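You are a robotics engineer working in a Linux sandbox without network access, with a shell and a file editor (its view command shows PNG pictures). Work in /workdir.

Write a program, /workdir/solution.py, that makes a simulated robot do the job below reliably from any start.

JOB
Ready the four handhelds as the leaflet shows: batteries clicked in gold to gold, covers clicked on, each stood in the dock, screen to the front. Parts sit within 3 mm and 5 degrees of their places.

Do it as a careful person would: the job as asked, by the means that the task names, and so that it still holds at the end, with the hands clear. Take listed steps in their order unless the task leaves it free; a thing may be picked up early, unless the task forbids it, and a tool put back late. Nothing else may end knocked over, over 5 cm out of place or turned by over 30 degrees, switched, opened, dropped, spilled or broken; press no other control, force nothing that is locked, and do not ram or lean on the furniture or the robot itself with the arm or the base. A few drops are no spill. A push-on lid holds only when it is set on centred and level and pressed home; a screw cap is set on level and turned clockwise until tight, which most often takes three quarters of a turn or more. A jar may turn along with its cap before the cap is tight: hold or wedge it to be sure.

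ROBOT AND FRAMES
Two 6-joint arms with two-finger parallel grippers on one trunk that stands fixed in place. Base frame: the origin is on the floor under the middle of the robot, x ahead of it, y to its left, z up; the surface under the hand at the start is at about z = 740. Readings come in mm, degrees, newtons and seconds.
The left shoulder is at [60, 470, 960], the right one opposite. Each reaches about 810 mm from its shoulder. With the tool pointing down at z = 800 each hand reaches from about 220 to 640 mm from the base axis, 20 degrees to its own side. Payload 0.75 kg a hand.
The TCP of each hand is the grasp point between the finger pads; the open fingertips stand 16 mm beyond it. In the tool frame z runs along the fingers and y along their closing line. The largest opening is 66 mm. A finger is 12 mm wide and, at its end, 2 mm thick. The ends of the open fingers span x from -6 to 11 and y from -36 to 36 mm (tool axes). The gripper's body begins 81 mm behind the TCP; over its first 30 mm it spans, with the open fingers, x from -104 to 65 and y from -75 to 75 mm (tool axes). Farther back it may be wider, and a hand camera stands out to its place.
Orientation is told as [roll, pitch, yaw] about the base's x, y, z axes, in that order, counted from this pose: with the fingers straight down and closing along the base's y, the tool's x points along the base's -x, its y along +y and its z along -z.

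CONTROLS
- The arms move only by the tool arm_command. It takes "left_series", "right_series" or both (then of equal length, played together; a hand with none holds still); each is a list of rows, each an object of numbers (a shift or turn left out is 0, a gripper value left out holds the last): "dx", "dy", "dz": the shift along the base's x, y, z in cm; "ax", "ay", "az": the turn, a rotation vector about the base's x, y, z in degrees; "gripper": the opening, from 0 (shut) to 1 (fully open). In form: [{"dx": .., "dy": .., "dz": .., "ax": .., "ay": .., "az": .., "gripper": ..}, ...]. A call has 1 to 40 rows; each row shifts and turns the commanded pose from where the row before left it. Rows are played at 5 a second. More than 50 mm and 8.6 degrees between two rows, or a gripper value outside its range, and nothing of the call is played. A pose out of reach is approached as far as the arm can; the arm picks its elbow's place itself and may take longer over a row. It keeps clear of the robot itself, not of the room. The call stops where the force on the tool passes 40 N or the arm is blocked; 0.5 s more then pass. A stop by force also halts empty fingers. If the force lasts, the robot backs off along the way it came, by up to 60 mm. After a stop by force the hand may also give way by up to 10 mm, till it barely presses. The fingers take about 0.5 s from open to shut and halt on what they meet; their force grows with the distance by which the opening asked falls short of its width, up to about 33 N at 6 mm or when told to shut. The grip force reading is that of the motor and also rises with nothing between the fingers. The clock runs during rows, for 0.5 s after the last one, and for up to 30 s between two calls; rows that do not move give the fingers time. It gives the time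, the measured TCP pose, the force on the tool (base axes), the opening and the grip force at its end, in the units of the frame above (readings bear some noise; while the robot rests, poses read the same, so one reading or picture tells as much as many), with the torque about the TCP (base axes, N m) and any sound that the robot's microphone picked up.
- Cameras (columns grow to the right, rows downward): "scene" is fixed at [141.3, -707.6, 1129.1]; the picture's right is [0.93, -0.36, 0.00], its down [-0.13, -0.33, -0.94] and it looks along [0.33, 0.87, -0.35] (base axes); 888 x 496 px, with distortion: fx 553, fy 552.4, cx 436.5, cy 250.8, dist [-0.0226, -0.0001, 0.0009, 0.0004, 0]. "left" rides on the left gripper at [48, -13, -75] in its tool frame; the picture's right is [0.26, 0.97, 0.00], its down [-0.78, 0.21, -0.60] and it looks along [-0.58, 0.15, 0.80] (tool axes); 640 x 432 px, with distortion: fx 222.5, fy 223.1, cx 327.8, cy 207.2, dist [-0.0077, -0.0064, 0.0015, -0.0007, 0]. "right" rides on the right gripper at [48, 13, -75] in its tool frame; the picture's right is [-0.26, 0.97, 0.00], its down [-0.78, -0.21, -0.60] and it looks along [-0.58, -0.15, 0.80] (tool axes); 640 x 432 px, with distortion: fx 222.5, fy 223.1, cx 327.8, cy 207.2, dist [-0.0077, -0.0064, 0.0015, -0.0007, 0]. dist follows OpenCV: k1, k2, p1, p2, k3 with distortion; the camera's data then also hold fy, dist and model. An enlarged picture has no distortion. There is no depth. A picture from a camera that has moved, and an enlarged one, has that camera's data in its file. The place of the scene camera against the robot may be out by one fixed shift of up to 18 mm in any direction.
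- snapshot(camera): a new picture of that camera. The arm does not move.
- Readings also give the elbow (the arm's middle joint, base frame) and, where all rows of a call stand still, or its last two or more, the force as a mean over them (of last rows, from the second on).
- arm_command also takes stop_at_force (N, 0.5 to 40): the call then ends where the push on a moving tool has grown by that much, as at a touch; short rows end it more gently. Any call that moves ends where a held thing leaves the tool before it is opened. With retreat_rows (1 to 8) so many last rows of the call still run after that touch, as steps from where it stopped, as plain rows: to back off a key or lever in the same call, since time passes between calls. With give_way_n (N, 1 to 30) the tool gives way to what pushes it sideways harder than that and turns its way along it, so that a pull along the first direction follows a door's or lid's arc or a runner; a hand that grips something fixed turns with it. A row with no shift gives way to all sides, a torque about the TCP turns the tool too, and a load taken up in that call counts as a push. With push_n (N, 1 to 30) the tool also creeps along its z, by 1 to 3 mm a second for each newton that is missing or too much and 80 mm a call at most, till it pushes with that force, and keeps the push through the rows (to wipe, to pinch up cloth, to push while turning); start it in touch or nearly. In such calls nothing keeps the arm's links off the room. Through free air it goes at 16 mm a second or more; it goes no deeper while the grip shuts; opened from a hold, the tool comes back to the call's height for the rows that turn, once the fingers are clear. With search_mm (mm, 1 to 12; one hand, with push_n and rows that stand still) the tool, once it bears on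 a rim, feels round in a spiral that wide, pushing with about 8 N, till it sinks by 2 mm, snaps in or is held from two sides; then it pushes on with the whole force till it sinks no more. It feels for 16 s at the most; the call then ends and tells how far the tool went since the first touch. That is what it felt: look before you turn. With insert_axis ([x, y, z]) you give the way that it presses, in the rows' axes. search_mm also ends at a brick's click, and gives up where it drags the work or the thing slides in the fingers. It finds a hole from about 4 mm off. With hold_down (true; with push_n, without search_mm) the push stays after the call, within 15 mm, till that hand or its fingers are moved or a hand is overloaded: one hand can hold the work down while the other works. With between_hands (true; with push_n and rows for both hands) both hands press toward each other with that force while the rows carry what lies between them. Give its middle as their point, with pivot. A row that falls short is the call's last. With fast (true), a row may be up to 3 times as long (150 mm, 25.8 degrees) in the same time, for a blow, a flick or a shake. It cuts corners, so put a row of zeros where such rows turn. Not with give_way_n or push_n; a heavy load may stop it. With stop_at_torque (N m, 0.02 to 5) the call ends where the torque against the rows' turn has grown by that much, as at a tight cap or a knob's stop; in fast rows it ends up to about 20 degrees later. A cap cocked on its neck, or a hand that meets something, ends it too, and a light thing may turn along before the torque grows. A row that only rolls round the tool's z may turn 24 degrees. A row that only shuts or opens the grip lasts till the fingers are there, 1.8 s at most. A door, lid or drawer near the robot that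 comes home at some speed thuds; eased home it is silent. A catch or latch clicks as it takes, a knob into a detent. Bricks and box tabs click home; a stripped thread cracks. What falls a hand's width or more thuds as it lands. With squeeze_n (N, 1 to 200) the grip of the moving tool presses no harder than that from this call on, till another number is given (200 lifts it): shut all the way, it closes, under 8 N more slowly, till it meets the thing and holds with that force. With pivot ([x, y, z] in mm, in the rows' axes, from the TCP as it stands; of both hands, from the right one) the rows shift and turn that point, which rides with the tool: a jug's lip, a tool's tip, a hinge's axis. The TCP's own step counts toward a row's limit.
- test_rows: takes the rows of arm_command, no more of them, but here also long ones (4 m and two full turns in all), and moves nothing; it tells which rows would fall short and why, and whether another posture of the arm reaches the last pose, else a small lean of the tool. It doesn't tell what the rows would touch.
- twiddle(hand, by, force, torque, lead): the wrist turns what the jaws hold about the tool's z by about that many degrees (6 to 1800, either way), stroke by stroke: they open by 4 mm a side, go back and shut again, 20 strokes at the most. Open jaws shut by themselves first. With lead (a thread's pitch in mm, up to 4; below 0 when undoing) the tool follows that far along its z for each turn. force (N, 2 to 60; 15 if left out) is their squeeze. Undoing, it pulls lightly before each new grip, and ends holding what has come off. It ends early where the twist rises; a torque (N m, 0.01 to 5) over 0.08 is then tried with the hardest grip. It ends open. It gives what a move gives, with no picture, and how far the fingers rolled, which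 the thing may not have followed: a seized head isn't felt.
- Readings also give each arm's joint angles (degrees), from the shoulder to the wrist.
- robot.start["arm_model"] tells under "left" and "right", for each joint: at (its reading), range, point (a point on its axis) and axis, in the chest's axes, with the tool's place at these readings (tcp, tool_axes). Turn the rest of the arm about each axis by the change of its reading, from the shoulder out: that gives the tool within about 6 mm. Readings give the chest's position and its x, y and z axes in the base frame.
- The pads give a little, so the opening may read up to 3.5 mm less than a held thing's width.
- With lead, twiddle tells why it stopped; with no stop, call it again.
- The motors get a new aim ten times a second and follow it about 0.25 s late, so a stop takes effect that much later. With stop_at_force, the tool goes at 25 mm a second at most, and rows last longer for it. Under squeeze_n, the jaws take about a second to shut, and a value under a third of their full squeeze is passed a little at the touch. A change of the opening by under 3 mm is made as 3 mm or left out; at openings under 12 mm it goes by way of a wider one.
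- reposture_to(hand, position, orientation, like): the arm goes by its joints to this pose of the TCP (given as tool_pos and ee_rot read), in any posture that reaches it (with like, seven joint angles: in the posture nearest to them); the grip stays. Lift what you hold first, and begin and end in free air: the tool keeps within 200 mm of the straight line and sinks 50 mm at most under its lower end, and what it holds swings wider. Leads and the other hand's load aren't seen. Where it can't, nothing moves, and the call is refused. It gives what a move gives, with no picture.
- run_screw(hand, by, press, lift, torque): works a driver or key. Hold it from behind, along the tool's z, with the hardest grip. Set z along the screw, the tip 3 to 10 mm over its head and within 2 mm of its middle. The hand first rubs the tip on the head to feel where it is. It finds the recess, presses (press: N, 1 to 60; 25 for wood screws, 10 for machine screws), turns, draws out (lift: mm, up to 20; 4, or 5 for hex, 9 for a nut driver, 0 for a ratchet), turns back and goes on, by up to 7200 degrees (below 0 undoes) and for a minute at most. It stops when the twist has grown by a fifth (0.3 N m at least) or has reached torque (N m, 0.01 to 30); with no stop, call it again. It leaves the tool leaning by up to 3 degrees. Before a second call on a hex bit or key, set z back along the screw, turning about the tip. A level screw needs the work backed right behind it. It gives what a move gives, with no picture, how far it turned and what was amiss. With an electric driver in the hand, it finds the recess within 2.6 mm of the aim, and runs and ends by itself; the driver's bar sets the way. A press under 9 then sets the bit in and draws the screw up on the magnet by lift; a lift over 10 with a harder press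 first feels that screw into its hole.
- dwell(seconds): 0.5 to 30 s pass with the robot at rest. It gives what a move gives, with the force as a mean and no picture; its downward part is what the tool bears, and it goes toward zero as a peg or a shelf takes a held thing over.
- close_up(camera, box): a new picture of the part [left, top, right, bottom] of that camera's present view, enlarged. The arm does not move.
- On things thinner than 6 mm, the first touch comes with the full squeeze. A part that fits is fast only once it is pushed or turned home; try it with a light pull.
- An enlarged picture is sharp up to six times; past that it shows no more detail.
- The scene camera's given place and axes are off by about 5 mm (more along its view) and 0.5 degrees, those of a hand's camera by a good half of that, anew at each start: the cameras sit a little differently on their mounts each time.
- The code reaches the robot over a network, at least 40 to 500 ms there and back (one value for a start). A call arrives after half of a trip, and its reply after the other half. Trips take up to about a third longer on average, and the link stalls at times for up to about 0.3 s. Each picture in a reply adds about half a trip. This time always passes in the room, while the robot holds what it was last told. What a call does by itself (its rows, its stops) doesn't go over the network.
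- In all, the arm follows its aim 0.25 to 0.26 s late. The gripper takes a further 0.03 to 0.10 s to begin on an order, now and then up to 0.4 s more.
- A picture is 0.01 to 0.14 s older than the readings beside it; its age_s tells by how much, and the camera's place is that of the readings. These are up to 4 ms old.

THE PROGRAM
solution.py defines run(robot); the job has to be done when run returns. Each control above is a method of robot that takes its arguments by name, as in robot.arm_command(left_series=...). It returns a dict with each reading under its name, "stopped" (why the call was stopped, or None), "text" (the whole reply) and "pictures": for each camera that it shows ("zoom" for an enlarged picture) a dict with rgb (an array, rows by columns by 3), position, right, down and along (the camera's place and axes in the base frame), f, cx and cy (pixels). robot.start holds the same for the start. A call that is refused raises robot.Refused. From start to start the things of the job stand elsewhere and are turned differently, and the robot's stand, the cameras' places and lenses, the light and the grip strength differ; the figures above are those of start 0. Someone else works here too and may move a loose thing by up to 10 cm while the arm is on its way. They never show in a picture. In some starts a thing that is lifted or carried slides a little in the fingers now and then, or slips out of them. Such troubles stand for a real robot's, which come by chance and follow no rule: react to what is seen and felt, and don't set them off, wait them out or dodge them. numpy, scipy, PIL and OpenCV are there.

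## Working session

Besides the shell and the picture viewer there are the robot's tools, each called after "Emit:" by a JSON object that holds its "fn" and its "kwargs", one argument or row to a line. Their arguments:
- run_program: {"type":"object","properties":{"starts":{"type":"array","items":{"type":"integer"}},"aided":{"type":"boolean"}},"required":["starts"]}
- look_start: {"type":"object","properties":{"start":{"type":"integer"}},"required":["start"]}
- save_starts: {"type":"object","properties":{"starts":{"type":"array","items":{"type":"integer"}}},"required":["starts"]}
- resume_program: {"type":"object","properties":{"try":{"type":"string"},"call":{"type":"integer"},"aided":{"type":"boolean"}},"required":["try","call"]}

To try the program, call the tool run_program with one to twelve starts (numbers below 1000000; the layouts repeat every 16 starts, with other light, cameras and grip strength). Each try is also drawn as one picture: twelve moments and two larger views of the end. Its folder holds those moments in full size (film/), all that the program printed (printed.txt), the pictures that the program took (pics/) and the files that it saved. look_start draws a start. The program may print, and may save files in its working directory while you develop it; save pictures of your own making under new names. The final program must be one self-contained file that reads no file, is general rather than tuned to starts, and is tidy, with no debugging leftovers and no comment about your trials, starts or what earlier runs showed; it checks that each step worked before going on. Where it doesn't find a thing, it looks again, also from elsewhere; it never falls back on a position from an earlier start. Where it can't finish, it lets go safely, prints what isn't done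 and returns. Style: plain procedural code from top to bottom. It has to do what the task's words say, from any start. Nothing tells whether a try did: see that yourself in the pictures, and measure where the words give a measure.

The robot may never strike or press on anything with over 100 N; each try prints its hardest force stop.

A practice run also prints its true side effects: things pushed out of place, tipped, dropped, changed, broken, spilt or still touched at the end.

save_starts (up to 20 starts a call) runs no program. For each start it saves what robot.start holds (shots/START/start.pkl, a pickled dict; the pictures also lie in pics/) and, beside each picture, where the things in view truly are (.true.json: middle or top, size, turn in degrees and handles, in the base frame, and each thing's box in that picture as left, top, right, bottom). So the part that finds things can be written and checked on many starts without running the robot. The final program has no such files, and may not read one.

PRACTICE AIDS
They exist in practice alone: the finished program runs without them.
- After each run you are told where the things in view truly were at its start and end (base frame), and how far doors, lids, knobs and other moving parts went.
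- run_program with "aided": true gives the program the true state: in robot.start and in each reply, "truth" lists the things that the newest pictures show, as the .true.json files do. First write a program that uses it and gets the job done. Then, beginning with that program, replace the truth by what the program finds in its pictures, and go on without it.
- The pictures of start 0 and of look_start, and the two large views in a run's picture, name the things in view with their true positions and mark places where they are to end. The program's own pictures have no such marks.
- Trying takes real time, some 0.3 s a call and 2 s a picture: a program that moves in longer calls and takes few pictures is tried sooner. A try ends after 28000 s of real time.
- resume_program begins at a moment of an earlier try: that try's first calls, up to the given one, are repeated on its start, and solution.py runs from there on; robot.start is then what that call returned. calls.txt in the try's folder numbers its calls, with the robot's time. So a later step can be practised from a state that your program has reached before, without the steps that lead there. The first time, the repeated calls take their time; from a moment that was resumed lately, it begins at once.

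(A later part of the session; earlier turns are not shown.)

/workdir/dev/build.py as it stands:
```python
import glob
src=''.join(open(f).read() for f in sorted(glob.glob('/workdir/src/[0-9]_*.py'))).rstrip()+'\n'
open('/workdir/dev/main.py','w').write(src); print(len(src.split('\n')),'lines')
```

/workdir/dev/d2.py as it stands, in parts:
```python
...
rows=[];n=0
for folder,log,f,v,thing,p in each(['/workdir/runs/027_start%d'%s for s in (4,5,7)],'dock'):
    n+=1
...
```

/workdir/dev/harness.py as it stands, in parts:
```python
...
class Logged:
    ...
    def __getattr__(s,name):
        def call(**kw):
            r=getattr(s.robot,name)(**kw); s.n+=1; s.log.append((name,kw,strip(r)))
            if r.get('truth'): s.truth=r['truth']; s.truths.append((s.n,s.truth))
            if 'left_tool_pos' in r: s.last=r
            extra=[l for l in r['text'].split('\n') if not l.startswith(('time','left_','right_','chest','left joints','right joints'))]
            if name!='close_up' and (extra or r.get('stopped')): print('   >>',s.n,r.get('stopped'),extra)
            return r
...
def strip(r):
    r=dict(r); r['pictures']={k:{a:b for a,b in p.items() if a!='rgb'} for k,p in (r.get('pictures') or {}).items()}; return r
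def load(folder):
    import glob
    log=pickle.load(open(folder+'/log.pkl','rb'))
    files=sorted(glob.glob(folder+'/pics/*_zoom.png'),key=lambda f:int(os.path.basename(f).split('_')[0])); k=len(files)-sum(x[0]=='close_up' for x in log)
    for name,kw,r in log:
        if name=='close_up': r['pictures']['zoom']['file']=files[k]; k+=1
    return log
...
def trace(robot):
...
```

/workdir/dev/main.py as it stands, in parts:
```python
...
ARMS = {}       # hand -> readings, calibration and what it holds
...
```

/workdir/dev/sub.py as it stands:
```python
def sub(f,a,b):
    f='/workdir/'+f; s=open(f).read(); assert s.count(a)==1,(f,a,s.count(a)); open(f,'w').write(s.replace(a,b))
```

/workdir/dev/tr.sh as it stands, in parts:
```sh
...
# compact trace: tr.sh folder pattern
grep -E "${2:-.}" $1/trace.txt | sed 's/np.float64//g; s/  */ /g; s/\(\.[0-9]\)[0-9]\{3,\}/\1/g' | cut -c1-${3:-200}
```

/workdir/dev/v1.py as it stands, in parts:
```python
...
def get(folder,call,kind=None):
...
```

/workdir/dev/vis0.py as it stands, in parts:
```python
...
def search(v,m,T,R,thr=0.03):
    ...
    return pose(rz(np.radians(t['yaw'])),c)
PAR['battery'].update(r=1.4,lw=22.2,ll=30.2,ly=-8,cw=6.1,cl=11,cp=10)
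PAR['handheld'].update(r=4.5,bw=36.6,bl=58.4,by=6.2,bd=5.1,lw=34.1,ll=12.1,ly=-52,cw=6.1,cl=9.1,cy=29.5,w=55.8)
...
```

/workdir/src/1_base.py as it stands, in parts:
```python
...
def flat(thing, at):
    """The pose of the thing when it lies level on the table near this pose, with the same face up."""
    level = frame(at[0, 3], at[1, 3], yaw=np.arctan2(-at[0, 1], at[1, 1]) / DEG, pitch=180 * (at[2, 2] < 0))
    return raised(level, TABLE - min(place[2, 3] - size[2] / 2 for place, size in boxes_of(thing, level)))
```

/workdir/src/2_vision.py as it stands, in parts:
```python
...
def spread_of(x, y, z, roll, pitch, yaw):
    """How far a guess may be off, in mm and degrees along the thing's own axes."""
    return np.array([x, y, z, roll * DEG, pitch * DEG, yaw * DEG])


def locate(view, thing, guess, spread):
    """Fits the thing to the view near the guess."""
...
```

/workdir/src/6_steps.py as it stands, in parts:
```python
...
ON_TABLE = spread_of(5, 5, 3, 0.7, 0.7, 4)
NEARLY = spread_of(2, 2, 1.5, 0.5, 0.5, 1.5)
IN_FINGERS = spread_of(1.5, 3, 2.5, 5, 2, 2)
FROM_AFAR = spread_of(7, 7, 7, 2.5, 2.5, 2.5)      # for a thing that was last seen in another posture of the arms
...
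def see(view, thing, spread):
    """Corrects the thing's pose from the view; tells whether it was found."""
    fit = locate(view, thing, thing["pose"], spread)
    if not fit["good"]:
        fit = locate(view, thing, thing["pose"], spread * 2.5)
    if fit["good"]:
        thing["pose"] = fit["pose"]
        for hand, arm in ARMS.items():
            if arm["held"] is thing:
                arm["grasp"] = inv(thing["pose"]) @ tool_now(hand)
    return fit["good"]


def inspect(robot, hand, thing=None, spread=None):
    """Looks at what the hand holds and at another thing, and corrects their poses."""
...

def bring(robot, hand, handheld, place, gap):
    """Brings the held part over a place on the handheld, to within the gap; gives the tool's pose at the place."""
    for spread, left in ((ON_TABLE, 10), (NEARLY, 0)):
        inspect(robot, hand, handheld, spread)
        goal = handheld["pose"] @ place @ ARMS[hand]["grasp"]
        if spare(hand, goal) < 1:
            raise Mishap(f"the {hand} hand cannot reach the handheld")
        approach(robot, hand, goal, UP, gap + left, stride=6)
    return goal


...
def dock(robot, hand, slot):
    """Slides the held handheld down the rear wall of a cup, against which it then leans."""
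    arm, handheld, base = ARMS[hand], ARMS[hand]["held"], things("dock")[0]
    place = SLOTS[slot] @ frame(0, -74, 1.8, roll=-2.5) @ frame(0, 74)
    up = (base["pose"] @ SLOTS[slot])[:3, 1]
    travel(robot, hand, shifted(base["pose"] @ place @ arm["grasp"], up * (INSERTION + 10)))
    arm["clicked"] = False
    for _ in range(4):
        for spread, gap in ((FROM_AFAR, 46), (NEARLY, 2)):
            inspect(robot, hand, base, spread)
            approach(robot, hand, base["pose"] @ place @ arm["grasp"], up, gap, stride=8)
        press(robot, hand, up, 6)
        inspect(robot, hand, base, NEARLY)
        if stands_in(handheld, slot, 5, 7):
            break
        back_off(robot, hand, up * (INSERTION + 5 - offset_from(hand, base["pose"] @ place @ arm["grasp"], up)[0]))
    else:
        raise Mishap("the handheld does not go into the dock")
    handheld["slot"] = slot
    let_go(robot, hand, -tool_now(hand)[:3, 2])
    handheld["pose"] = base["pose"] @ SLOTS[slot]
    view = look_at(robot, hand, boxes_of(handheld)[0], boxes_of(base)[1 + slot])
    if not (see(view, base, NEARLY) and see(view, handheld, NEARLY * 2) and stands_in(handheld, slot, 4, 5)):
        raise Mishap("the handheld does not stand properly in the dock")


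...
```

```bash
cd /workdir/dev; python3 - <<'E'
from sub import sub
sub('src/6_steps.py','''    fit = locate(view, thing, thing["pose"], spread)
    if not fit["good"]:
        fit = locate(view, thing, thing["pose"], spread * 2.5)
''','''    guess = flat(thing, thing["pose"]) if thing["kind"] == "dock" else thing["pose"]
    fit = locate(view, thing, guess, spread)
    if not fit["good"]:
        fit = locate(view, thing, guess, spread * 2.5)
''')
sub('src/6_steps.py','''        for spread, gap in ((FROM_AFAR, 46), (NEARLY, 2)):
            inspect(robot, hand, base, spread)''','''        for gap in (46, 2):
            inspect(robot, hand, base, STANDING)''')
sub('src/6_steps.py','inspect(robot, hand, base, NEARLY)','inspect(robot, hand, base, STANDING)')
sub('src/6_steps.py','see(view, base, NEARLY)','see(view, base, STANDING)')
sub('src/6_steps.py','''NEARLY = ''','''STANDING = spread_of(7, 7, 3, 0.6, 0.6, 1.5)       # for the dock, which is taken to be level
NEARLY = ''')
E
python3 build.py; cd ..; cat > dev/seg.sh <<'E'
#!/bin/bash
# seg.sh folder from to [width]
python3 - "$@" <<'P'
import sys,re
f,a,b=sys.argv[1],int(sys.argv[2]),int(sys.argv[3]); w=int(sys.argv[4]) if len(sys.argv)>4 else 190
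n=0
for l in open('/workdir/runs/'+f+'/trace.txt'):
    m=re.search(r'(?:[@#]|>> )(\d+)',l)
    if m: n=int(m.group(1))
    if a<=n<=b:
        l=re.sub(r' +',' ',l.rstrip()).replace("['battery', 'cover']",'BC').replace("['battery']",'B').replace('[ ','[').replace(' ]',']').replace('.0,',',').replace('.0]',']').replace('handheld','hh')
        print(l[:w])
P
E
chmod +x dev/seg.sh; dev/seg.sh 027_start2 70 135; echo ....; dev/seg.sh 027_start2 280 470
```

```text
1480 lines
 >> 70 None ['heard: snap']
 press @70 30 [2.7 -3.9 -0.3] F [-3.1 6.8 17.] True
 see #74 hh B 264/0.98 moved [3.2 2.2 0.2] [0. -0.1 -0.4] at [293.4 118.6 750.4] [0.1 -0.2 -97.6] true [298, 118, 750] yaw -97.0 tilt 0
move_part @74 t=120 battery
pick @74 t=120 left battery[452.8 376.7 747.] [0. -3. 15.5] [180. 0. 90.]
 see #78 battery [] 115/0.94 moved [1.2 -1.9 -0.2] [-0.1 -0.1 0.1] at [451.2 378.4 746.8] [-0.1 -0.1 -169.6] true [454, 377, 747] yaw -169.0 tilt 0
 approach @82 22 True [-2.4 1.2 0.5 0.3 0.5 0.1] F [-2.2 0.8 1.9]
 see #83 battery [] 114/0.93 moved [-0.2 -0. -0.2] [-0. -0.1 0.] at [451.4 378.4 746.6] [-0.1 -0.2 -169.5] true [454, 377, 747] yaw -169.0 tilt 0
 approach @87 0 True [-0.1 -0.9 0.9 -0.1 0. -0.1] F [-3.4 1.4 3.3]
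 see #90 battery [] 102/0.94 moved [0.4 0.1 0.1] [0. 0. 0.] at [448.9 378.8 774.1] [-0.3 -0.7 -169.4] true [452, 378, 774] yaw -169.0 tilt 0
 >> 91 stopped in row 8 (left hand): the held thing left the tool; the commanded pose is now the measured one ['stopped in row 8 (left hand): the held thing left the tool; the commanded pose
Looking the table over again: the left hand was stopped: stopped in row 8 (left hand): the held thing left the tool; the commanded pose is now the measured one.
withdraw @91 t=146
survey @95 t=152
found in 5s [0, 0, 0, 0]
 dock [] None False [554.7 71.8 749.] [0. 0. -105.5] true [557, 74, 771] yaw -105.0 tilt 0
 hh [] None False [309.5 229.8 750.] [0. 0. -81.8] true [312, 230, 750] yaw -82.0 tilt 0
 hh B None False [294.3 117.6 750.] [0. 0. -97.6] true [298, 118, 750] yaw -97.0 tilt 0
 hh [] None False [309.5 -88. 750.] [0. 0. -75.2] true [313, -87, 750] yaw -75.0 tilt 0
 hh [] None False [313.2 10.5 750.] [0. 0. -87.7] true [316, 12, 750] yaw -88.0 tilt 0
 battery [] None False [332. 373.8 747.] [0. 0. -39.9] true [335, 373, 747] yaw -39.0 tilt 0
 battery [] None False [373.1 520.7 747.] [0. 0. 91.1] true [374, 520, 747] yaw 91.0 tilt 0
 battery [] None False [449.1 352.4 747.] [0. 0. 163.1] true [452, 352, 747] yaw 163.0 tilt 0
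 cover [] None False [387. -268.7 746.2] [0. 0. 79.5] true [392, -266, 746] yaw -100.0 tilt 0
 cover [] None False [409.4 -376.4 746.2] [0. 0. 82.8] true [415, -373, 746] yaw -97.0 tilt 0
 cover [] None False [293.6 -200.4 746.2] [0. 0. 150.9] true [298, -198, 746] yaw 151.0 tilt 0
 cover [] None False [529.1 -187.8 746.2] [0. 0. 125.5] true [532, -185, 746] yaw -54.0 tilt 0
move_part @126 t=196 battery
pick @126 t=196 left battery[449.1 352.4 747.] [0. -3. 15.5] [180. 0. 90.]
 see #130 battery [] 114/0.93 moved [0.1 -0.7 -0.4] [0.1 -0.1 0.1] at [449.2 353.1 746.6] [0.1 -0.1 163.1] true [452, 352, 747] yaw 163.0 tilt 0
....
 press @287 30 [7.9 10.2 -2.5] F [-8.2 -11.2 31.7] False
 see #291 battery [] 113/0.93 moved [8.6 1.6 4.9] [1.5 -0.5 0.5] at [327. -83.7 765.6] [4.3 1.2 -74.7] true [331, -82, 765] yaw -75.0 tilt 5
 approach @298 2 True [-0.7 -2.8 -0.4 -0.6 0.3 -0.2] F [-3.4 -5. 2.]
 >> 310 stopped in row 1 (right hand): the force on the tool passed its limit at 40 N (the readings are from after the stop); the commanded pose is now the measured one ['stops so far: 1, th
Looking the table over again: the right hand was stopped: stopped in row 1 (right hand): the force on the tool passed its limit at 40 N (the readings are from after the stop); the commanded 
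withdraw @310 t=394
 >> 311 None ['stops so far: 1, the hardest at 40 N']
 >> 312 None ['stops so far: 1, the hardest at 40 N']
 >> 313 None ['stops so far: 1, the hardest at 40 N']
survey @313 t=403
 >> 314 None ['stops so far: 1, the hardest at 40 N']
 >> 315 None ['stops so far: 1, the hardest at 40 N']
 >> 317 None ['stops so far: 1, the hardest at 40 N']
 >> 319 None ['stops so far: 1, the hardest at 40 N']
 >> 321 None ['stops so far: 1, the hardest at 40 N']
 >> 323 None ['stops so far: 1, the hardest at 40 N']
 >> 325 None ['stops so far: 1, the hardest at 40 N']
 >> 327 None ['stops so far: 1, the hardest at 40 N']
 >> 329 None ['stops so far: 1, the hardest at 40 N']
 >> 330 None ['stops so far: 1, the hardest at 40 N']
 >> 331 None ['stops so far: 1, the hardest at 40 N']
 >> 333 None ['stops so far: 1, the hardest at 40 N']
 >> 335 None ['stops so far: 1, the hardest at 40 N']
 >> 337 None ['stops so far: 1, the hardest at 40 N']
 >> 339 None ['stops so far: 1, the hardest at 40 N']
 >> 341 None ['stops so far: 1, the hardest at 40 N']
 >> 343 None ['stops so far: 1, the hardest at 40 N']
found in 2s [0, 0, 0, 0]
 dock [] None False [554.3 71.8 749.] [0. 0. -105.5] true [557, 74, 771] yaw -105.0 tilt 0
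 hh B None False [308.5 230.2 750.] [0. 0. -81.9] true [311, 230, 750] yaw -82.0 tilt 0
 hh B None False [294.3 117.4 750.] [0. 0. -97.6] true [298, 118, 750] yaw -97.0 tilt 0
 hh B None False [314.7 5.5 750.] [0. 0. -87.5] true [318, 7, 750] yaw -88.0 tilt 0
 hh [] None False [320.9 -78.7 750.] [0. 0. -74.3] true [327, -76, 750] yaw -75.0 tilt 0
 battery [] None True [335.1 -75.8 769.2] [4.4 1.2 -74.5] true [339, -73, 765] yaw -75.0 tilt 6
 cover [] None False [387.4 -268.8 746.2] [0. 0. 79.5] true [392, -266, 746] yaw -100.0 tilt 0
 cover [] None False [409.9 -376.9 746.2] [0. 0. 82.7] true [415, -373, 746] yaw -97.0 tilt 0
 cover [] None False [293.6 -200.5 746.2] [0. 0. 150.9] true [298, -198, 746] yaw 151.0 tilt 0
 cover [] None False [528.7 -187.8 746.2] [0. 0. 125.5] true [532, -185, 746] yaw -54.0 tilt 0
move_part @344 t=447 battery
pick @344 t=447 right battery[335.1 -75.8 769.2] [0. 3. 15.5] [-180. 0. -90.]
 >> 345 None ['stops so far: 1, the hardest at 40 N']
 >> 346 None ['stops so far: 1, the hardest at 40 N']
 see #347 battery [] 100/0.90 moved [-0.6 -1.1 -2.1] [0.2 0.1 -0.3] at [334. -75.5 767.] [4.7 1.3 -74.8] true [339, -73, 765] yaw -75.0 tilt 6
 >> 348 None ['stops so far: 1, the hardest at 40 N']
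 >> 349 None ['stops so far: 1, the hardest at 40 N']
 >> 350 None ['stops so far: 1, the hardest at 40 N']
 >> 351 None ['stops so far: 1, the hardest at 40 N']
 >> 352 None ['stops so far: 1, the hardest at 40 N']
 approach @352 22 True [-2.1 -1.3 -0.2 -0.5 0.4 0.3] F [-3. -5.4 1.1]
 see #353 battery [] 99/0.89 moved [0.1 -0.1 -0.3] [0.1 0. -0.1] at [333.9 -75.6 766.7] [4.7 1.3 -74.9] true [339, -73, 765] yaw -75.0 tilt 6
 >> 354 None ['stops so far: 1, the hardest at 40 N']
 >> 355 None ['stops so far: 1, the hardest at 40 N']
 >> 356 None ['stops so far: 1, the hardest at 40 N']
 >> 357 None ['stops so far: 1, the hardest at 40 N']
 approach @357 0 True [-2.2 -1.5 -2. -0.5 0.5 -0.1] F [-3.3 -5.6 2.8]
 >> 358 None ['stops so far: 1, the hardest at 40 N']
 >> 359 None ['stops so far: 1, the hardest at 40 N']
 see #360 battery [] 90/0.83 moved [0.7 1.1 -0.9] [1.3 -1.7 -0.1] at [332.6 -80.1 793.] [5.4 -1.2 -75.3] true [338, -78, 792] yaw -75.0 tilt 5
 >> 361 stopped in row 2 (right hand): the held thing left the tool; the commanded pose is now the measured one ['stops so far: 1, the hardest at 40 N', 'stopped in row 2 (right hand): the h
Looking the table over again: the right hand was stopped: stopped in row 2 (right hand): the held thing left the tool; the commanded pose is now the measured one.
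withdraw @361 t=469
 >> 362 stopped in row 1 (right hand): the held thing left the tool; the commanded pose is now the measured one ['stops so far: 1, the hardest at 40 N', 'stopped in row 1 (right hand): the h
 >> 363 None ['stops so far: 1, the hardest at 40 N']
 >> 364 None ['stops so far: 1, the hardest at 40 N']
 >> 365 None ['stops so far: 1, the hardest at 40 N']
survey @365 t=475
 >> 366 None ['stops so far: 1, the hardest at 40 N']
 >> 367 None ['stops so far: 1, the hardest at 40 N']
 >> 369 None ['stops so far: 1, the hardest at 40 N']
 >> 371 None ['stops so far: 1, the hardest at 40 N']
 >> 373 None ['stops so far: 1, the hardest at 40 N']
 >> 375 None ['stops so far: 1, the hardest at 40 N']
 >> 377 None ['stops so far: 1, the hardest at 40 N']
 >> 379 None ['stops so far: 1, the hardest at 40 N']
 >> 381 None ['stops so far: 1, the hardest at 40 N']
 >> 382 None ['stops so far: 1, the hardest at 40 N']
 >> 383 None ['stops so far: 1, the hardest at 40 N']
 >> 385 None ['stops so far: 1, the hardest at 40 N']
 >> 387 None ['stops so far: 1, the hardest at 40 N']
 >> 389 None ['stops so far: 1, the hardest at 40 N']
 >> 391 None ['stops so far: 1, the hardest at 40 N']
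 >> 393 None ['stops so far: 1, the hardest at 40 N']
 >> 395 None ['stops so far: 1, the hardest at 40 N']
found in 8s [0, 0, 0, 0]
 dock [] None False [554.8 71.9 749.] [0. 0. -105.5] true [557, 74, 771] yaw -105.0 tilt 0
 hh B None False [308.8 230.1 750.] [0. 0. -81.6] true [311, 230, 750] yaw -82.0 tilt 0
 hh B None False [294.7 117.5 750.] [0. 0. -97.6] true [298, 118, 750] yaw -97.0 tilt 0
 hh B None False [315. 5.4 750.] [0. 0. -87.6] true [318, 7, 750] yaw -88.0 tilt 0
 hh [] None False [324.2 -81.3 750.] [0. 0. -75.1] true [327, -80, 750] yaw -75.0 tilt 0
 cover [] None False [387.2 -268.7 746.2] [0. 0. 79.4] true [392, -266, 746] yaw -100.0 tilt 0
 cover [] None False [409.6 -377. 746.2] [0. 0. 82.6] true [415, -373, 746] yaw -97.0 tilt 0
 cover [] None False [293.7 -200.1 746.2] [0. 0. 150.9] true [298, -198, 746] yaw 151.0 tilt 0
 cover [] None False [529.3 -187.6 746.2] [0. 0. 125.6] true [532, -185, 746] yaw -54.0 tilt 0
 battery [] None True [323.3 -74.6 769.5] [1.3 0.4 -76.5] true [327, -75, 767] yaw -77.0 tilt 0
move_part @396 t=518 battery
pick @396 t=518 right battery[323.3 -74.6 769.5] [0. 3. 15.5] [-180. 0. -90.]
 >> 397 None ['stops so far: 1, the hardest at 40 N']
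 >> 398 None ['stops so far: 1, the hardest at 40 N']
 see #399 battery [] 108/0.89 moved [2.7 -2.1 -0.] [-0.5 -0.5 -0.9] at [321.9 -77.7 769.4] [0.8 -0.1 -77.5] true [327, -75, 767] yaw -77.0 tilt 0
 >> 400 None ['stops so far: 1, the hardest at 40 N']
 >> 401 None ['stops so far: 1, the hardest at 40 N']
 >> 402 None ['stops so far: 1, the hardest at 40 N']
 >> 403 None ['stops so far: 1, the hardest at 40 N']
 >> 404 None ['stops so far: 1, the hardest at 40 N']
 approach @404 22 True [-0.7 -1.1 0.1 -0.1 0.2 -0.2] F [-0.9 -0.7 1.5]
 see #405 battery [] 110/0.90 moved [-0.3 0.1 -0.7] [-0.4 -0.3 0.] at [322. -77.4 768.7] [0.4 -0.3 -77.4] true [327, -75, 767] yaw -77.0 tilt 0
 >> 406 None ['stops so far: 1, the hardest at 40 N']
 >> 407 None ['stops so far: 1, the hardest at 40 N']
 >> 408 None ['stops so far: 1, the hardest at 40 N']
 >> 409 None ['stops so far: 1, the hardest at 40 N']
 approach @409 0 True [-0.5 -0.1 -0.7 -0. 0.1 -0.1] F [-3. -3.5 2.3]
 >> 410 None ['stops so far: 1, the hardest at 40 N']
 >> 411 None ['stops so far: 1, the hardest at 40 N']
 see #412 battery [] 102/0.94 moved [0.8 -0.6 -0.7] [0.1 -0.7 -0.] at [320.1 -80.8 796.8] [0.2 -1.3 -77.5] true [325, -78, 796] yaw -77.0 tilt 1
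 >> 413 None ['stops so far: 1, the hardest at 40 N']
fit_part @413 t=544 right battery[327. -85.1 799.] hh[324.2 -81.3 750.] [0. 6. 12.] [0. 0. 0.]
 see #414 battery [] 90/0.83 moved [-0.5 0. 1.4] [-2.1 0.5 -0.1] at [326.9 -84.6 800.3] [-2.7 0. -75.4] true [333, -82, 798] yaw -75.0 tilt 1
 see #414 hh [] 68/0.96 moved [0.5 -1.5 2.] [0.4 -0.1 -0.] at [323. -82.1 752.] [0.4 -0.1 -75.1] true [327, -80, 750] yaw -75.0 tilt 0
 >> 415 None ['stops so far: 1, the hardest at 40 N']
 >> 416 None ['stops so far: 1, the hardest at 40 N']
 >> 417 None ['stops so far: 1, the hardest at 40 N']
 >> 418 None ['stops so far: 1, the hardest at 40 N']
 >> 419 None ['stops so far: 1, the hardest at 40 N']
 >> 420 None ['stops so far: 1, the hardest at 40 N']
 approach @420 17.0 True [-0.5 -1.2 0.1 -0.3 0.3 0.2] F [-2.7 -4.3 1.9]
 see #421 battery [] 88/0.81 moved [-0.3 0.9 -0.4] [1.7 0.1 0.] at [328.9 -81.4 780.8] [1.8 -0.2 -74.9] true [334, -79, 779] yaw -74.0 tilt 2
 see #421 hh [] 66/1.00 moved [-0.1 -0.3 -0.8] [-0.4 0. 0.1] at [322.6 -82.1 751.2] [-0. -0.1 -75.] true [327, -80, 750] yaw -75.0 tilt 0
 >> 422 None ['stops so far: 1, the hardest at 40 N']
 >> 423 None ['stops so far: 1, the hardest at 40 N']
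 approach @423 7.0 True [-0.6 -0.7 0.7 -0. 0.1 -0.4] F [-4.7 -6.7 1.4]
 >> 424 None ['stops so far: 1, the hardest at 40 N']
 >> 425 None ['stops so far: 1, the hardest at 40 N']
 >> 426 None ['stops so far: 1, the hardest at 40 N']
 >> 427 None ['stops so far: 1, the hardest at 40 N']
 >> 428 None ['stops so far: 1, the hardest at 40 N']
 press @428 9 [2.1 2.2 1.5] F [-5.7 -6.5 9.4] False
 >> 429 None ['stops so far: 1, the hardest at 40 N']
 >> 430 None ['stops so far: 1, the hardest at 40 N']
 >> 431 None ['heard: snap', 'stops so far: 1, the hardest at 40 N']
 press @431 30 [3.7 4.5 0.3] F [-4.1 -6.4 15.3] True
 >> 432 None ['stops so far: 1, the hardest at 40 N']
 >> 433 None ['stops so far: 1, the hardest at 40 N']
 >> 434 None ['stops so far: 1, the hardest at 40 N']
 see #435 hh B 223/0.97 moved [-3.6 5.9 0.5] [-0. -0.3 -0.2] at [327.4 -77.1 751.7] [-0. -0.4 -75.1] true [332, -74, 750] yaw -75.0 tilt 0
move_part @435 t=561 cover
pick @435 t=561 right cover[409.6 -377. 746.2] [0. -3. 12.5] [180. 0. 90.]
 >> 436 None ['stops so far: 1, the hardest at 40 N']
 >> 437 None ['stops so far: 1, the hardest at 40 N']
 see #438 cover [] 156/1.00 moved [2. 1.2 0.7] [0.3 0. 0.3] at [408.7 -374.9 747.] [0.3 0. 82.9] true [415, -373, 746] yaw -97.0 tilt 0
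 >> 439 None ['stops so far: 1, the hardest at 40 N']
 >> 440 None ['stops so far: 1, the hardest at 40 N']
 >> 441 None ['stops so far: 1, the hardest at 40 N']
 >> 442 None ['stops so far: 1, the hardest at 40 N']
 >> 443 None ['stops so far: 1, the hardest at 40 N']
 approach @443 22 True [-3. -0.9 -0.8 -0.1 0.5 -0.1] F [-5.6 -1.3 2.2]
 see #444 cover [] 156/1.00 moved [-0.2 0.2 -0.4] [-0.1 0.1 -0.] at [408.5 -375.1 746.6] [0.2 0.1 82.9] true [415, -373, 746] yaw -97.0 tilt 0
 >> 445 None ['stops so far: 1, the hardest at 40 N']
 >> 446 None ['stops so far: 1, the hardest at 40 N']
 >> 447 None ['stops so far: 1, the hardest at 40 N']
 >> 448 None ['stops so far: 1, the hardest at 40 N']
 approach @448 0 True [-0. 0. 0.7 0.1 0.1 -0.] F [-4.5 -1. 1.3]
 >> 449 None ['stops so far: 1, the hardest at 40 N']
 >> 450 None ['stops so far: 1, the hardest at 40 N']
 see #451 cover [] 145/1.00 moved [0.1 0.1 0.3] [0.1 0. -0.1] at [403.9 -376.2 776.5] [1.2 0.4 82.8] true [411, -374, 776] yaw -97.0 tilt 1
 >> 452 None ['stops so far: 1, the hardest at 40 N']
fit_part @452 t=584 right cover[332.1 -77. 815.7] hh[327.4 -77.1 751.7] [0. 6. 16.3] [0. 0. 0.]
 see #453 cover [] 145/1.00 moved [0.4 2. 0.2] [0.2 -0. 0.1] at [334.1 -76.9 815.9] [0.5 -0.3 -75.7] true [338, -75, 815] yaw 104.0 tilt 0
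 see #453 hh B 22/1.00 22/1.00 moved [-0.3 0.9 -0.1] [-0.1 -0. 0.] at [327.4 -77.1 751.7] [-0. -0.4 -75.1] true [332, -74, 750] yaw -75.0 tilt 0
Looking the table over again: the hh is not where it was.
withdraw @453 t=584
 >> 454 None ['stops so far: 1, the hardest at 40 N']
set_down @454 t=586 right
 >> 455 None ['stops so far: 1, the hardest at 40 N']
 >> 456 None ['stops so far: 1, the hardest at 40 N']
 >> 457 None ['stops so far: 1, the hardest at 40 N']
 >> 458 None ['stops so far: 1, the hardest at 40 N']
 >> 459 None ['stops so far: 1, the hardest at 40 N']
 >> 460 None ['stops so far: 1, the hardest at 40 N']
 >> 461 None ['stops so far: 1, the hardest at 40 N']
 >> 462 None ['stops so far: 1, the hardest at 40 N']
 approach @462 2 True [0.3 -0.8 -0.6 -0.2 -0.1 0.] F [-0.8 -0.9 2.6]
 >> 463 None ['stops so far: 1, the hardest at 40 N']
 press @463 6 [0.4 -0.8 0.5] F [-2.1 -1.1 8.8] False
 >> 464 None ['stops so far: 1, the hardest at 40 N']
 >> 465 None ['stops so far: 1, the hardest at 40 N']
 >> 466 None ['stops so far: 1, the hardest at 40 N']
survey @466 t=603
 >> 467 None ['stops so far: 1, the hardest at 40 N']
 >> 468 None ['stops so far: 1, the hardest at 40 N']
 >> 469 None ['stops so far: 1, the hardest at 40 N']
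```

```bash
cd /workdir/dev; python3 - <<'E'
from sub import sub
sub('dev/harness.py',"if not l.startswith(('time',","if not l.startswith(('stops so far','stopped in','time',")
sub('dev/harness.py',"s.log.append((name,kw,strip(r)))","s.log.append((name,kw,dict(strip(r),aims={h:a.get('aim') for h,a in M.ARMS.items()})))")
sub('dev/seg.sh',"if a<=n<=b:","if a<=n<=b and \"None ['stops so far\" not in l:")
E
cd ..; dev/seg.sh 027_start2 262 291; echo ...; dev/seg.sh 027_start7 385 402; echo ...; dev/seg.sh 027_start7 445 457;  dev/seg.sh 027_start7 1110 1121; cd dev; python3 v1.py 027_start2 453 842; cp v.png v0.png; python3 v1.py 027_start7 401 456; python3 -c "
import cv2,numpy as np; cv2.imwrite('v.png',np.vstack([cv2.imread('v0.png'),cv2.imread('v.png')]))" 2>&1 | tail -1
```

```text
fit_part @262 t=354 right battery[314.9 -84.4 800.1] hh[309.5 -88. 750.] [0. 6. 12.] [0. 0. 0.]
 see #263 battery [] 103/0.94 moved [0.5 1.3 -0.9] [0.6 -0.1 -0.1] at [316.4 -84.6 799.1] [0.5 -0.3 -75.2] true [320, -82, 798] yaw -75.0 tilt 1
 see #263 hh [] 60/1.00 moved [0.8 -0.6 0.5] [0.4 -0.1 0.2] at [309. -88.9 750.5] [0.4 -0.1 -75.] true [313, -87, 750] yaw -75.0 tilt 0
 approach @269 17.0 True [-1.3 -2.7 -2.3 -0.5 0.3 0.1] F [-3.3 -4.8 1.3]
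 see #270 battery [] 99/0.91 moved [0.1 1.8 -0.4] [0.3 0.5 0.] at [315.1 -89.8 776.9] [0.2 -0. -74.9] true [319, -88, 776] yaw -75.0 tilt 0
 see #270 hh [] 72/0.84 moved [-0.1 -0.1 0.3] [0. -0. -0.1] at [308.9 -88.8 750.8] [0.4 -0.1 -75.2] true [313, -87, 750] yaw -75.0 tilt 0
 approach @272 7.0 True [0.7 -0.1 0.8 0.2 -0.1 0.] F [-1.6 -3.7 0.4]
 press @277 9 [2.6 2.7 2.1] F [-4.2 -7. 10.9] False
 press @287 30 [7.9 10.2 -2.5] F [-8.2 -11.2 31.7] False
 see #291 battery [] 113/0.93 moved [8.6 1.6 4.9] [1.5 -0.5 0.5] at [327. -83.7 765.6] [4.3 1.2 -74.7] true [331, -82, 765] yaw -75.0 tilt 5
...
 approach @390 21.0 True [-0.3 -1.8 -1.4 -0.4 0.2 -0.1] F [-2.8 -5.3 1.9]
 see #391 cover [] 144/1.00 moved [-0.5 1.3 -0.2] [0. 0.2 -0.1] at [332.3 -70.1 786.8] [-0.1 0.3 -90.2] true [327, -68, 786] yaw 90.0 tilt 0
 see #391 hh B 42/0.79 moved [0.4 -0.2 -0.1] [0.1 -0.1 0.1] at [325.2 -69. 751.1] [0.2 0.4 -89.9] true [320, -67, 750] yaw -90.0 tilt 0
 approach @395 11.0 True [1.3 -0.2 -0.9 0.1 -0.1 -0.] F [-1.5 -1.9 1.6]
 press @399 9 [0.9 0.3 5.9] F [-3. -4.1 9.3] False
 see #401 cover [] 144/1.00 moved [-0.7 1.5 0.3] [-3.2 -0.8 0.1] at [331.5 -71.7 799.1] [-3.2 -0.7 -89.8] true [326, -70, 798] yaw 90.0 tilt 3
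 see #401 hh B 23/1.00 23/1.00 moved [1.9 0.1 0.] [-0.1 0. -0.2] at [325.2 -69. 751.1] [0.2 0.4 -89.9] true [319, -70, 750] yaw -90.0 tilt 0
Looking the table over again: the hh is not where it was.
withdraw @401 t=438
set_down @402 t=440 right
...
move_part @447 t=501 cover
pick @447 t=501 right cover[323.5 -424.7 752.6] [0. -4.9 12.6] [180. -10. 90.]
 see #450 cover [] 136/0.91 moved [0.2 3.1 -5.9] [1.3 -0.2 -0.7] at [320.9 -425.9 746.6] [-1.1 0.5 116.5] true [316, -422, 746] yaw -63.0 tilt 0
 approach @455 22 True [-2.3 -0.5 0.2 -0.1 0.5 0.] F [-2.5 -0.9 3.]
 see #456 cover [] 0/0.00 28/0.19 moved [1.4 8.5 0.5] [0.2 -0. 0.4] at [320.9 -425.9 746.6] [-1.1 0.5 116.5] true [291, -434, 746] yaw -63.0 tilt 0
Looking the table over again: the cover is not where it was.
withdraw @456 t=527
 see #1110 hh BC 240/0.75 moved [0.9 0.2 0.1] [0.4 0.4 -0.1] at [523.7 -127. 880.7] [94.1 0. 77.4] true [517, -125, 881] yaw 76.0 tilt 94
 see #1110 dock [] 108/0.68 moved [0.5 0.2 -0.5] [0.1 0. 0.] at [542.1 3.1 745.3] [5.9 0.1 -103.1] true [535, 6, 771] yaw -103.0 tilt 0
 approach @1116 2 False [5.6 -0.3 19.1 0.6 -1.4 -0.2] F [0.5 -5. 13.8]
 press @1116 6 [6. -0.4 21.] F [0.5 -5. 13.8] False
 see #1117 hh BC 227/0.81 moved [-0.1 1.1 -1.2] [2.1 0.7 -0.9] at [519.7 -125.8 857.8] [94.5 -0.1 77.5] true [513, -124, 858] yaw 77.0 tilt 95
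 see #1117 dock [] 92/0.62 moved [0. -0.2 -0.4] [0.1 -0.2 0.] at [542. 3.2 744.9] [6. -0.1 -103.1] true [535, 6, 771] yaw -103.0 tilt 0
 stands False [1.1 22.7 2.2] [-1.4 0.6 0.2]
 see #1119 hh BC 234/0.84 moved [1.6 -0.5 2.2] [-1.8 -0.2 0.6] at [520.6 -124.8 856.3] [95.8 1.2 77.8] true [515, -122, 858] yaw 77.0 tilt 96
 see #1119 dock [] 93/0.64 moved [0.2 -0.4 -0.8] [0.5 -0.1 -0.] at [541.7 3. 744.1] [6.5 -0.3 -103.1] true [535, 6, 771] yaw -103.0 tilt 0
 approach @1119 46 True [1.3 2.7 -23.3 -0.2 3. 0.9] F [8.7 13.3 -23.6]
 see #1120 hh BC 169/0.56 119/0.43 moved [-0.7 -19. 4.6] [-1.9 -2.7 1.1] at [520.6 -124.8 856.3] [95.8 1.2 77.8] true [520, -125, 886] yaw 76.0 tilt 94
Looking the table over again: the hh is not where it was.Traceback (most recent call last):
  File "/workdir/dev/v1.py", line 15, in <module>
    fs=get(folder,int(a)); img=np.ascontiguousarray(fs[0][3]['rgb'][...,::-1]);
                                                    ~~^^^
IndexError: list index out of range
```

```bash
cd /workdir; dev/seg.sh 027_start2 770 845; cd dev; python3 v1.py 027_start2 453 291; cp v.png v0.png; python3 v1.py 027_start7 401 391; python3 -c "
import cv2,numpy as np; cv2.imwrite('v.png',np.vstack([cv2.imread('v0.png'),cv2.imread('v.png')]))" 2>&1 | tail -1
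```

```text
 approach @772 21.0 True [-0.9 -1.3 0.4 -0.4 -0.2 -0.1] F [-1.8 1.5 2.8]
 see #773 cover [] 142/1.00 moved [-0.8 -1.8 -0.] [0.2 0.1 -0.1] at [294.5 119.7 787.9] [0.6 -0.4 -97.6] true [299, 119, 788] yaw -97.0 tilt 1
 see #773 hh B 78/0.92 moved [-0.1 -0.3 -0.1] [0.1 -0. -0.1] at [291.4 120.2 750.1] [0.2 -0.1 -97.4] true [296, 120, 750] yaw -97.0 tilt 0
 approach @776 11.0 True [2.1 -3.9 0.8 -0.5 -0.6 0.] F [0.7 -1.3 1.]
 press @780 9 [2.6 -3.9 7.1] F [-2.2 3.3 11.9] False
 see #782 cover [] 141/0.99 moved [-0.6 -1.5 0.2] [-1. 0.1 -0.1] at [297. 116.4 796.4] [-0.7 0.1 -97.3] true [301, 116, 797] yaw -97.0 tilt 1
 see #782 hh B 69/0.99 moved [0.7 0.7 0.] [0. -0. 0.1] at [292. 119.5 750.1] [0.2 -0.2 -97.4] true [296, 119, 750] yaw -97.0 tilt 0
 approach @790 21.0 True [-2.2 0.5 -1.3 0.3 0.2 -0.4] F [-1.4 4.1 2.3]
 see #791 cover [] 142/1.00 moved [-0.8 -1.4 -0.2] [0.2 -0. -0.] at [293.5 119.6 785.9] [0.2 0. -97.7] true [298, 119, 786] yaw -97.0 tilt 0
 see #791 hh B 82/0.92 moved [-0.2 -0.1 -0.3] [-0. -0. -0.1] at [291.9 119.7 749.8] [0.2 -0.2 -97.4] true [296, 119, 750] yaw -97.0 tilt 0
 approach @795 11.0 True [-0.8 0. -1.5 0.4 0.1 -0.2] F [-1.3 4. 1.2]
 press @801 9 [1.2 -1. 0.9] F [-2.8 5.9 13.5] False
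 >> 803 None ['heard: snap', 'stops so far: 1, the hardest at 40 N']
 press @803 30 [1.9 -2.4 -0.4] F [-3.1 6.5 18.5] True
 see #807 hh BC 307/1.00 moved [4. 1.3 0.3] [-0.2 -0.1 0.] at [292.7 115.6 750.1] [0. -0.3 -97.4] true [297, 115, 750] yaw -97.0 tilt 0
move_hh @807 t=948
pick @807 t=948 right hh[328.7 -75.8 751.1] [0. 3. 11.] [-180. 0. -90.]
 see #811 hh BC 279/1.00 moved [0.3 0.1 -0.1] [0. -0.1 0.] at [328.9 -76.1 751.1] [0.1 -0.4 -75.3] true [333, -73, 750] yaw -75.0 tilt 0
 approach @816 22 True [-0.7 -0.2 0.4 -0.1 0.2 -0.2] F [-0.4 -1.4 2.5]
 see #817 hh BC 243/0.98 moved [-0.1 -0.3 -0.] [-0.1 0.1 0.] at [328.5 -76.1 751.1] [0. -0.3 -75.3] true [333, -73, 750] yaw -75.0 tilt 0
 approach @822 0 True [-0.8 -1.1 -1.6 -0.3 0.1 0.] F [-1.8 -2. 2.1]
 see #825 hh BC 215/0.97 moved [0.5 -0.2 0.4] [0.2 0. -0.1] at [326.3 -80.8 776.8] [-0.8 -1.1 -75.5] true [331, -78, 776] yaw -75.0 tilt 1
hand_over @825 t=970 right [0. 45. -11.] [-0. 0. 90.]
 see #829 hh BC 292/0.85 moved [2.3 -1.2 -3.8] [-0.6 -0.2 0.5] at [329.4 3.4 911.5] [73.8 -0.7 0.3] true [333, 3, 913] yaw 1.0 tilt 75
 approach @832 36 True [-3.1 -1. -1.8 0.2 0.1 -0.5] F [-2.7 2.5 2.1]
 see #833 hh BC 301/0.88 moved [-0.2 -0.1 0.] [0.1 0. 0.] at [329.2 3.2 911.1] [73.9 -0.7 0.3] true [333, 2, 913] yaw 1.0 tilt 75
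 approach @840 0 True [1.2 -0.2 0.8 -0.3 0. 0.] F [-1.1 8.9 -1.8]
Looking the table over again: the left hand did not get hold of the hh.
withdraw @842 t=995
set_down @845 t=1001 right
```

View /workdir/dev/v.png

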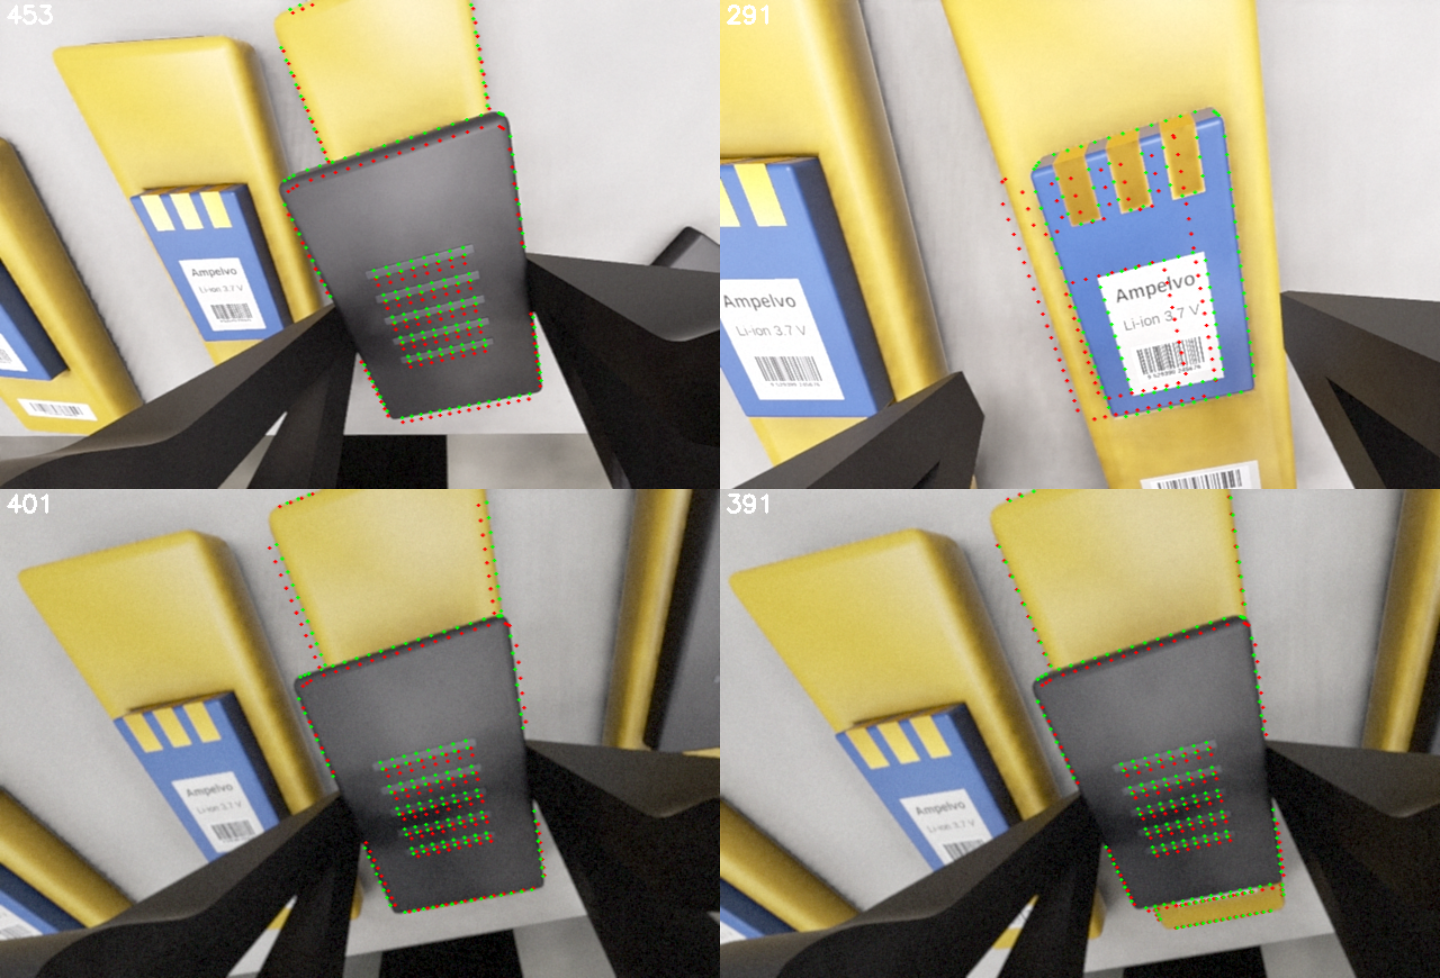

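```bash
cd /workdir/dev; python3 - <<'E'
from harness import *
log=load('/workdir/runs/027_start2')
for n in list(range(833,846))+list(range(918,925)):
    name,kw,r=log[n]
    if 'left_grip_width' in r: print(n,name,[(k[0],len(v)) for k,v in kw.items() if 'series' in k],r['left_grip_width'],r['left_finger_force'],r['right_grip_width'],r['left_force'],r['right_force'],r['left_tool_pos'],r['right_tool_pos'])
import glob,re
for s in (2,4,5,7):
    log=load('/workdir/runs/027_start%d'%s)
    print(s,[r[k[:-7]+'_grip_width'] for name,kw,r in log for k,v in kw.items() if 'series' in k and v[0].get('gripper')==0])
E
python3 v1.py 027_start2 829 833
```

```text
834 arm_command [('l', 1)] 65.4 0.1 55.5 [-3.1, 3.5, 2.7] [-0.3, 0.2, -0.8] [319.3, 41.8, 941.4] [334.9, -12.2, 913.3]
835 arm_command [('l', 1)] 65.4 0.8 55.5 [-2.5, 6.1, 2.2] [0.8, -1.0, -0.7] [323.4, 33.7, 943.2] [338.1, -14.3, 913.2]
836 arm_command [('l', 1)] 65.4 0.0 55.5 [-2.1, 6.7, -1.3] [1.0, -2.8, 1.0] [326.4, 31.9, 943.8] [340.9, -16.0, 913.5]
837 arm_command [('l', 1)] 65.4 0.3 55.7 [-3.2, 8.2, -3.4] [1.1, -3.0, 0.4] [327.6, 29.2, 945.1] [341.8, -16.5, 913.9]
838 arm_command [('l', 1)] 65.4 0.2 55.7 [-1.8, 7.8, -3.7] [0.4, -2.5, 0.6] [327.8, 27.1, 946.7] [342.0, -16.5, 914.1]
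839 arm_command [('l', 1)] 65.4 0.4 55.7 [-1.3, 7.6, -1.2] [0.3, -2.8, 0.0] [327.4, 25.1, 948.8] [341.9, -16.5, 914.1]
840 arm_command [('l', 1)] 65.6 0.4 55.7 [-1.1, 8.9, -1.8] [1.1, -2.7, -0.2] [327.3, 23.2, 950.3] [342.0, -16.5, 914.1]
841 arm_command [('l', 2)] 0.0 19.8 55.5 [-3.8, 5.0, -1.1] [1.5, -2.8, 0.3] [312.4, 14.6, 951.9] [347.2, -19.7, 913.6]
842 arm_command [('l', 2)] 65.8 0.0 55.5 [-0.5, 1.9, -1.2] [2.0, -1.7, -1.5] [311.0, 14.4, 952.0] [345.4, -18.6, 913.1]
843 arm_command [('l', 4)] 65.9 0.1 55.5 [0.7, -1.6, 3.0] [0.9, -0.5, -0.6] [311.1, 49.9, 939.9] [338.0, -14.3, 912.8]
844 arm_command [('l', 18)] 65.9 0.0 55.5 [4.9, -1.5, 1.7] [-0.7, -0.6, -1.0] [303.2, 473.3, 997.6] [337.7, -14.3, 912.5]
845 arm_command [('r', 2)] 65.9 0.1 55.5 [4.6, -1.1, 2.0] [-0.2, -1.1, -0.8] [303.3, 474.3, 997.8] [337.6, -14.3, 912.4]
918 arm_command [('l', 1)] 65.9 0.2 55.7 [-0.8, 5.4, -7.4] [0.7, -1.9, 0.9] [326.8, 30.6, 942.1] [341.7, -17.6, 916.3]
919 arm_command [('l', 1)] 65.9 0.1 55.8 [0.7, 5.0, -11.4] [1.5, -3.0, 1.0] [328.4, 29.2, 943.6] [343.2, -18.2, 916.8]
920 arm_command [('l', 1)] 65.9 0.1 55.8 [0.2, 4.2, -8.7] [0.1, -2.6, 0.6] [327.6, 26.4, 949.4] [343.0, -18.2, 917.0]
921 arm_command [('l', 1)] 65.9 0.0 55.8 [-0.4, 5.8, -6.4] [1.4, -3.2, -0.6] [327.6, 23.0, 954.1] [343.0, -18.2, 916.9]
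922 arm_command [('l', 2)] 0.0 21.2 55.7 [-2.0, 1.7, -5.4] [0.7, -2.3, -0.3] [316.6, 16.5, 957.3] [347.2, -21.0, 915.9]
923 arm_command [('l', 2)] 65.4 0.1 55.7 [1.3, 0.2, -1.3] [0.9, -2.5, -0.1] [316.2, 16.6, 957.4] [344.5, -19.6, 915.2]
924 arm_command [('l', 20)] 65.6 0.1 55.7 [5.3, -1.0, 1.6] [-0.1, 0.0, -0.2] [300.1, 475.9, 998.4] [338.6, -16.3, 914.4]
2 [35.0, 35.0, 0.0, 35.0, 35.0, 35.0, 35.0, 0.0, 35.0, 0.0, 35.0, 44.5, 44.5, 44.5, 44.5, 44.5, 44.5, 44.5, 44.5, 55.5, 0.0, 55.5, 55.7, 0.0]
4 [35.0, 35.0, 35.0, 35.0, 35.0, 44.5, 44.5, 44.5, 44.5, 44.5, 44.5, 55.5, 55.5, 55.7, 55.5, 55.5, 55.4, 55.7, 55.5, 55.7, 55.7, 55.8, 55.7]
5 [35.0, 35.0, 35.0, 0.0, 35.0, 35.0, 44.3, 44.3, 44.3, 44.3, 44.3, 44.3, 55.4, 55.4, 55.5, 55.7, 55.8, 55.4, 55.5, 55.4, 55.5, 55.7, 55.7, 55.4]
7 [35.0, 35.0, 35.0, 35.0, 0.0, 35.0, 35.0, 44.9, 0.0, 44.6, 44.6, 44.6, 44.6, 44.6, 44.6, 55.4, 55.4, 55.8, 55.8, 55.8, 55.4, 55.8, 55.8]
```

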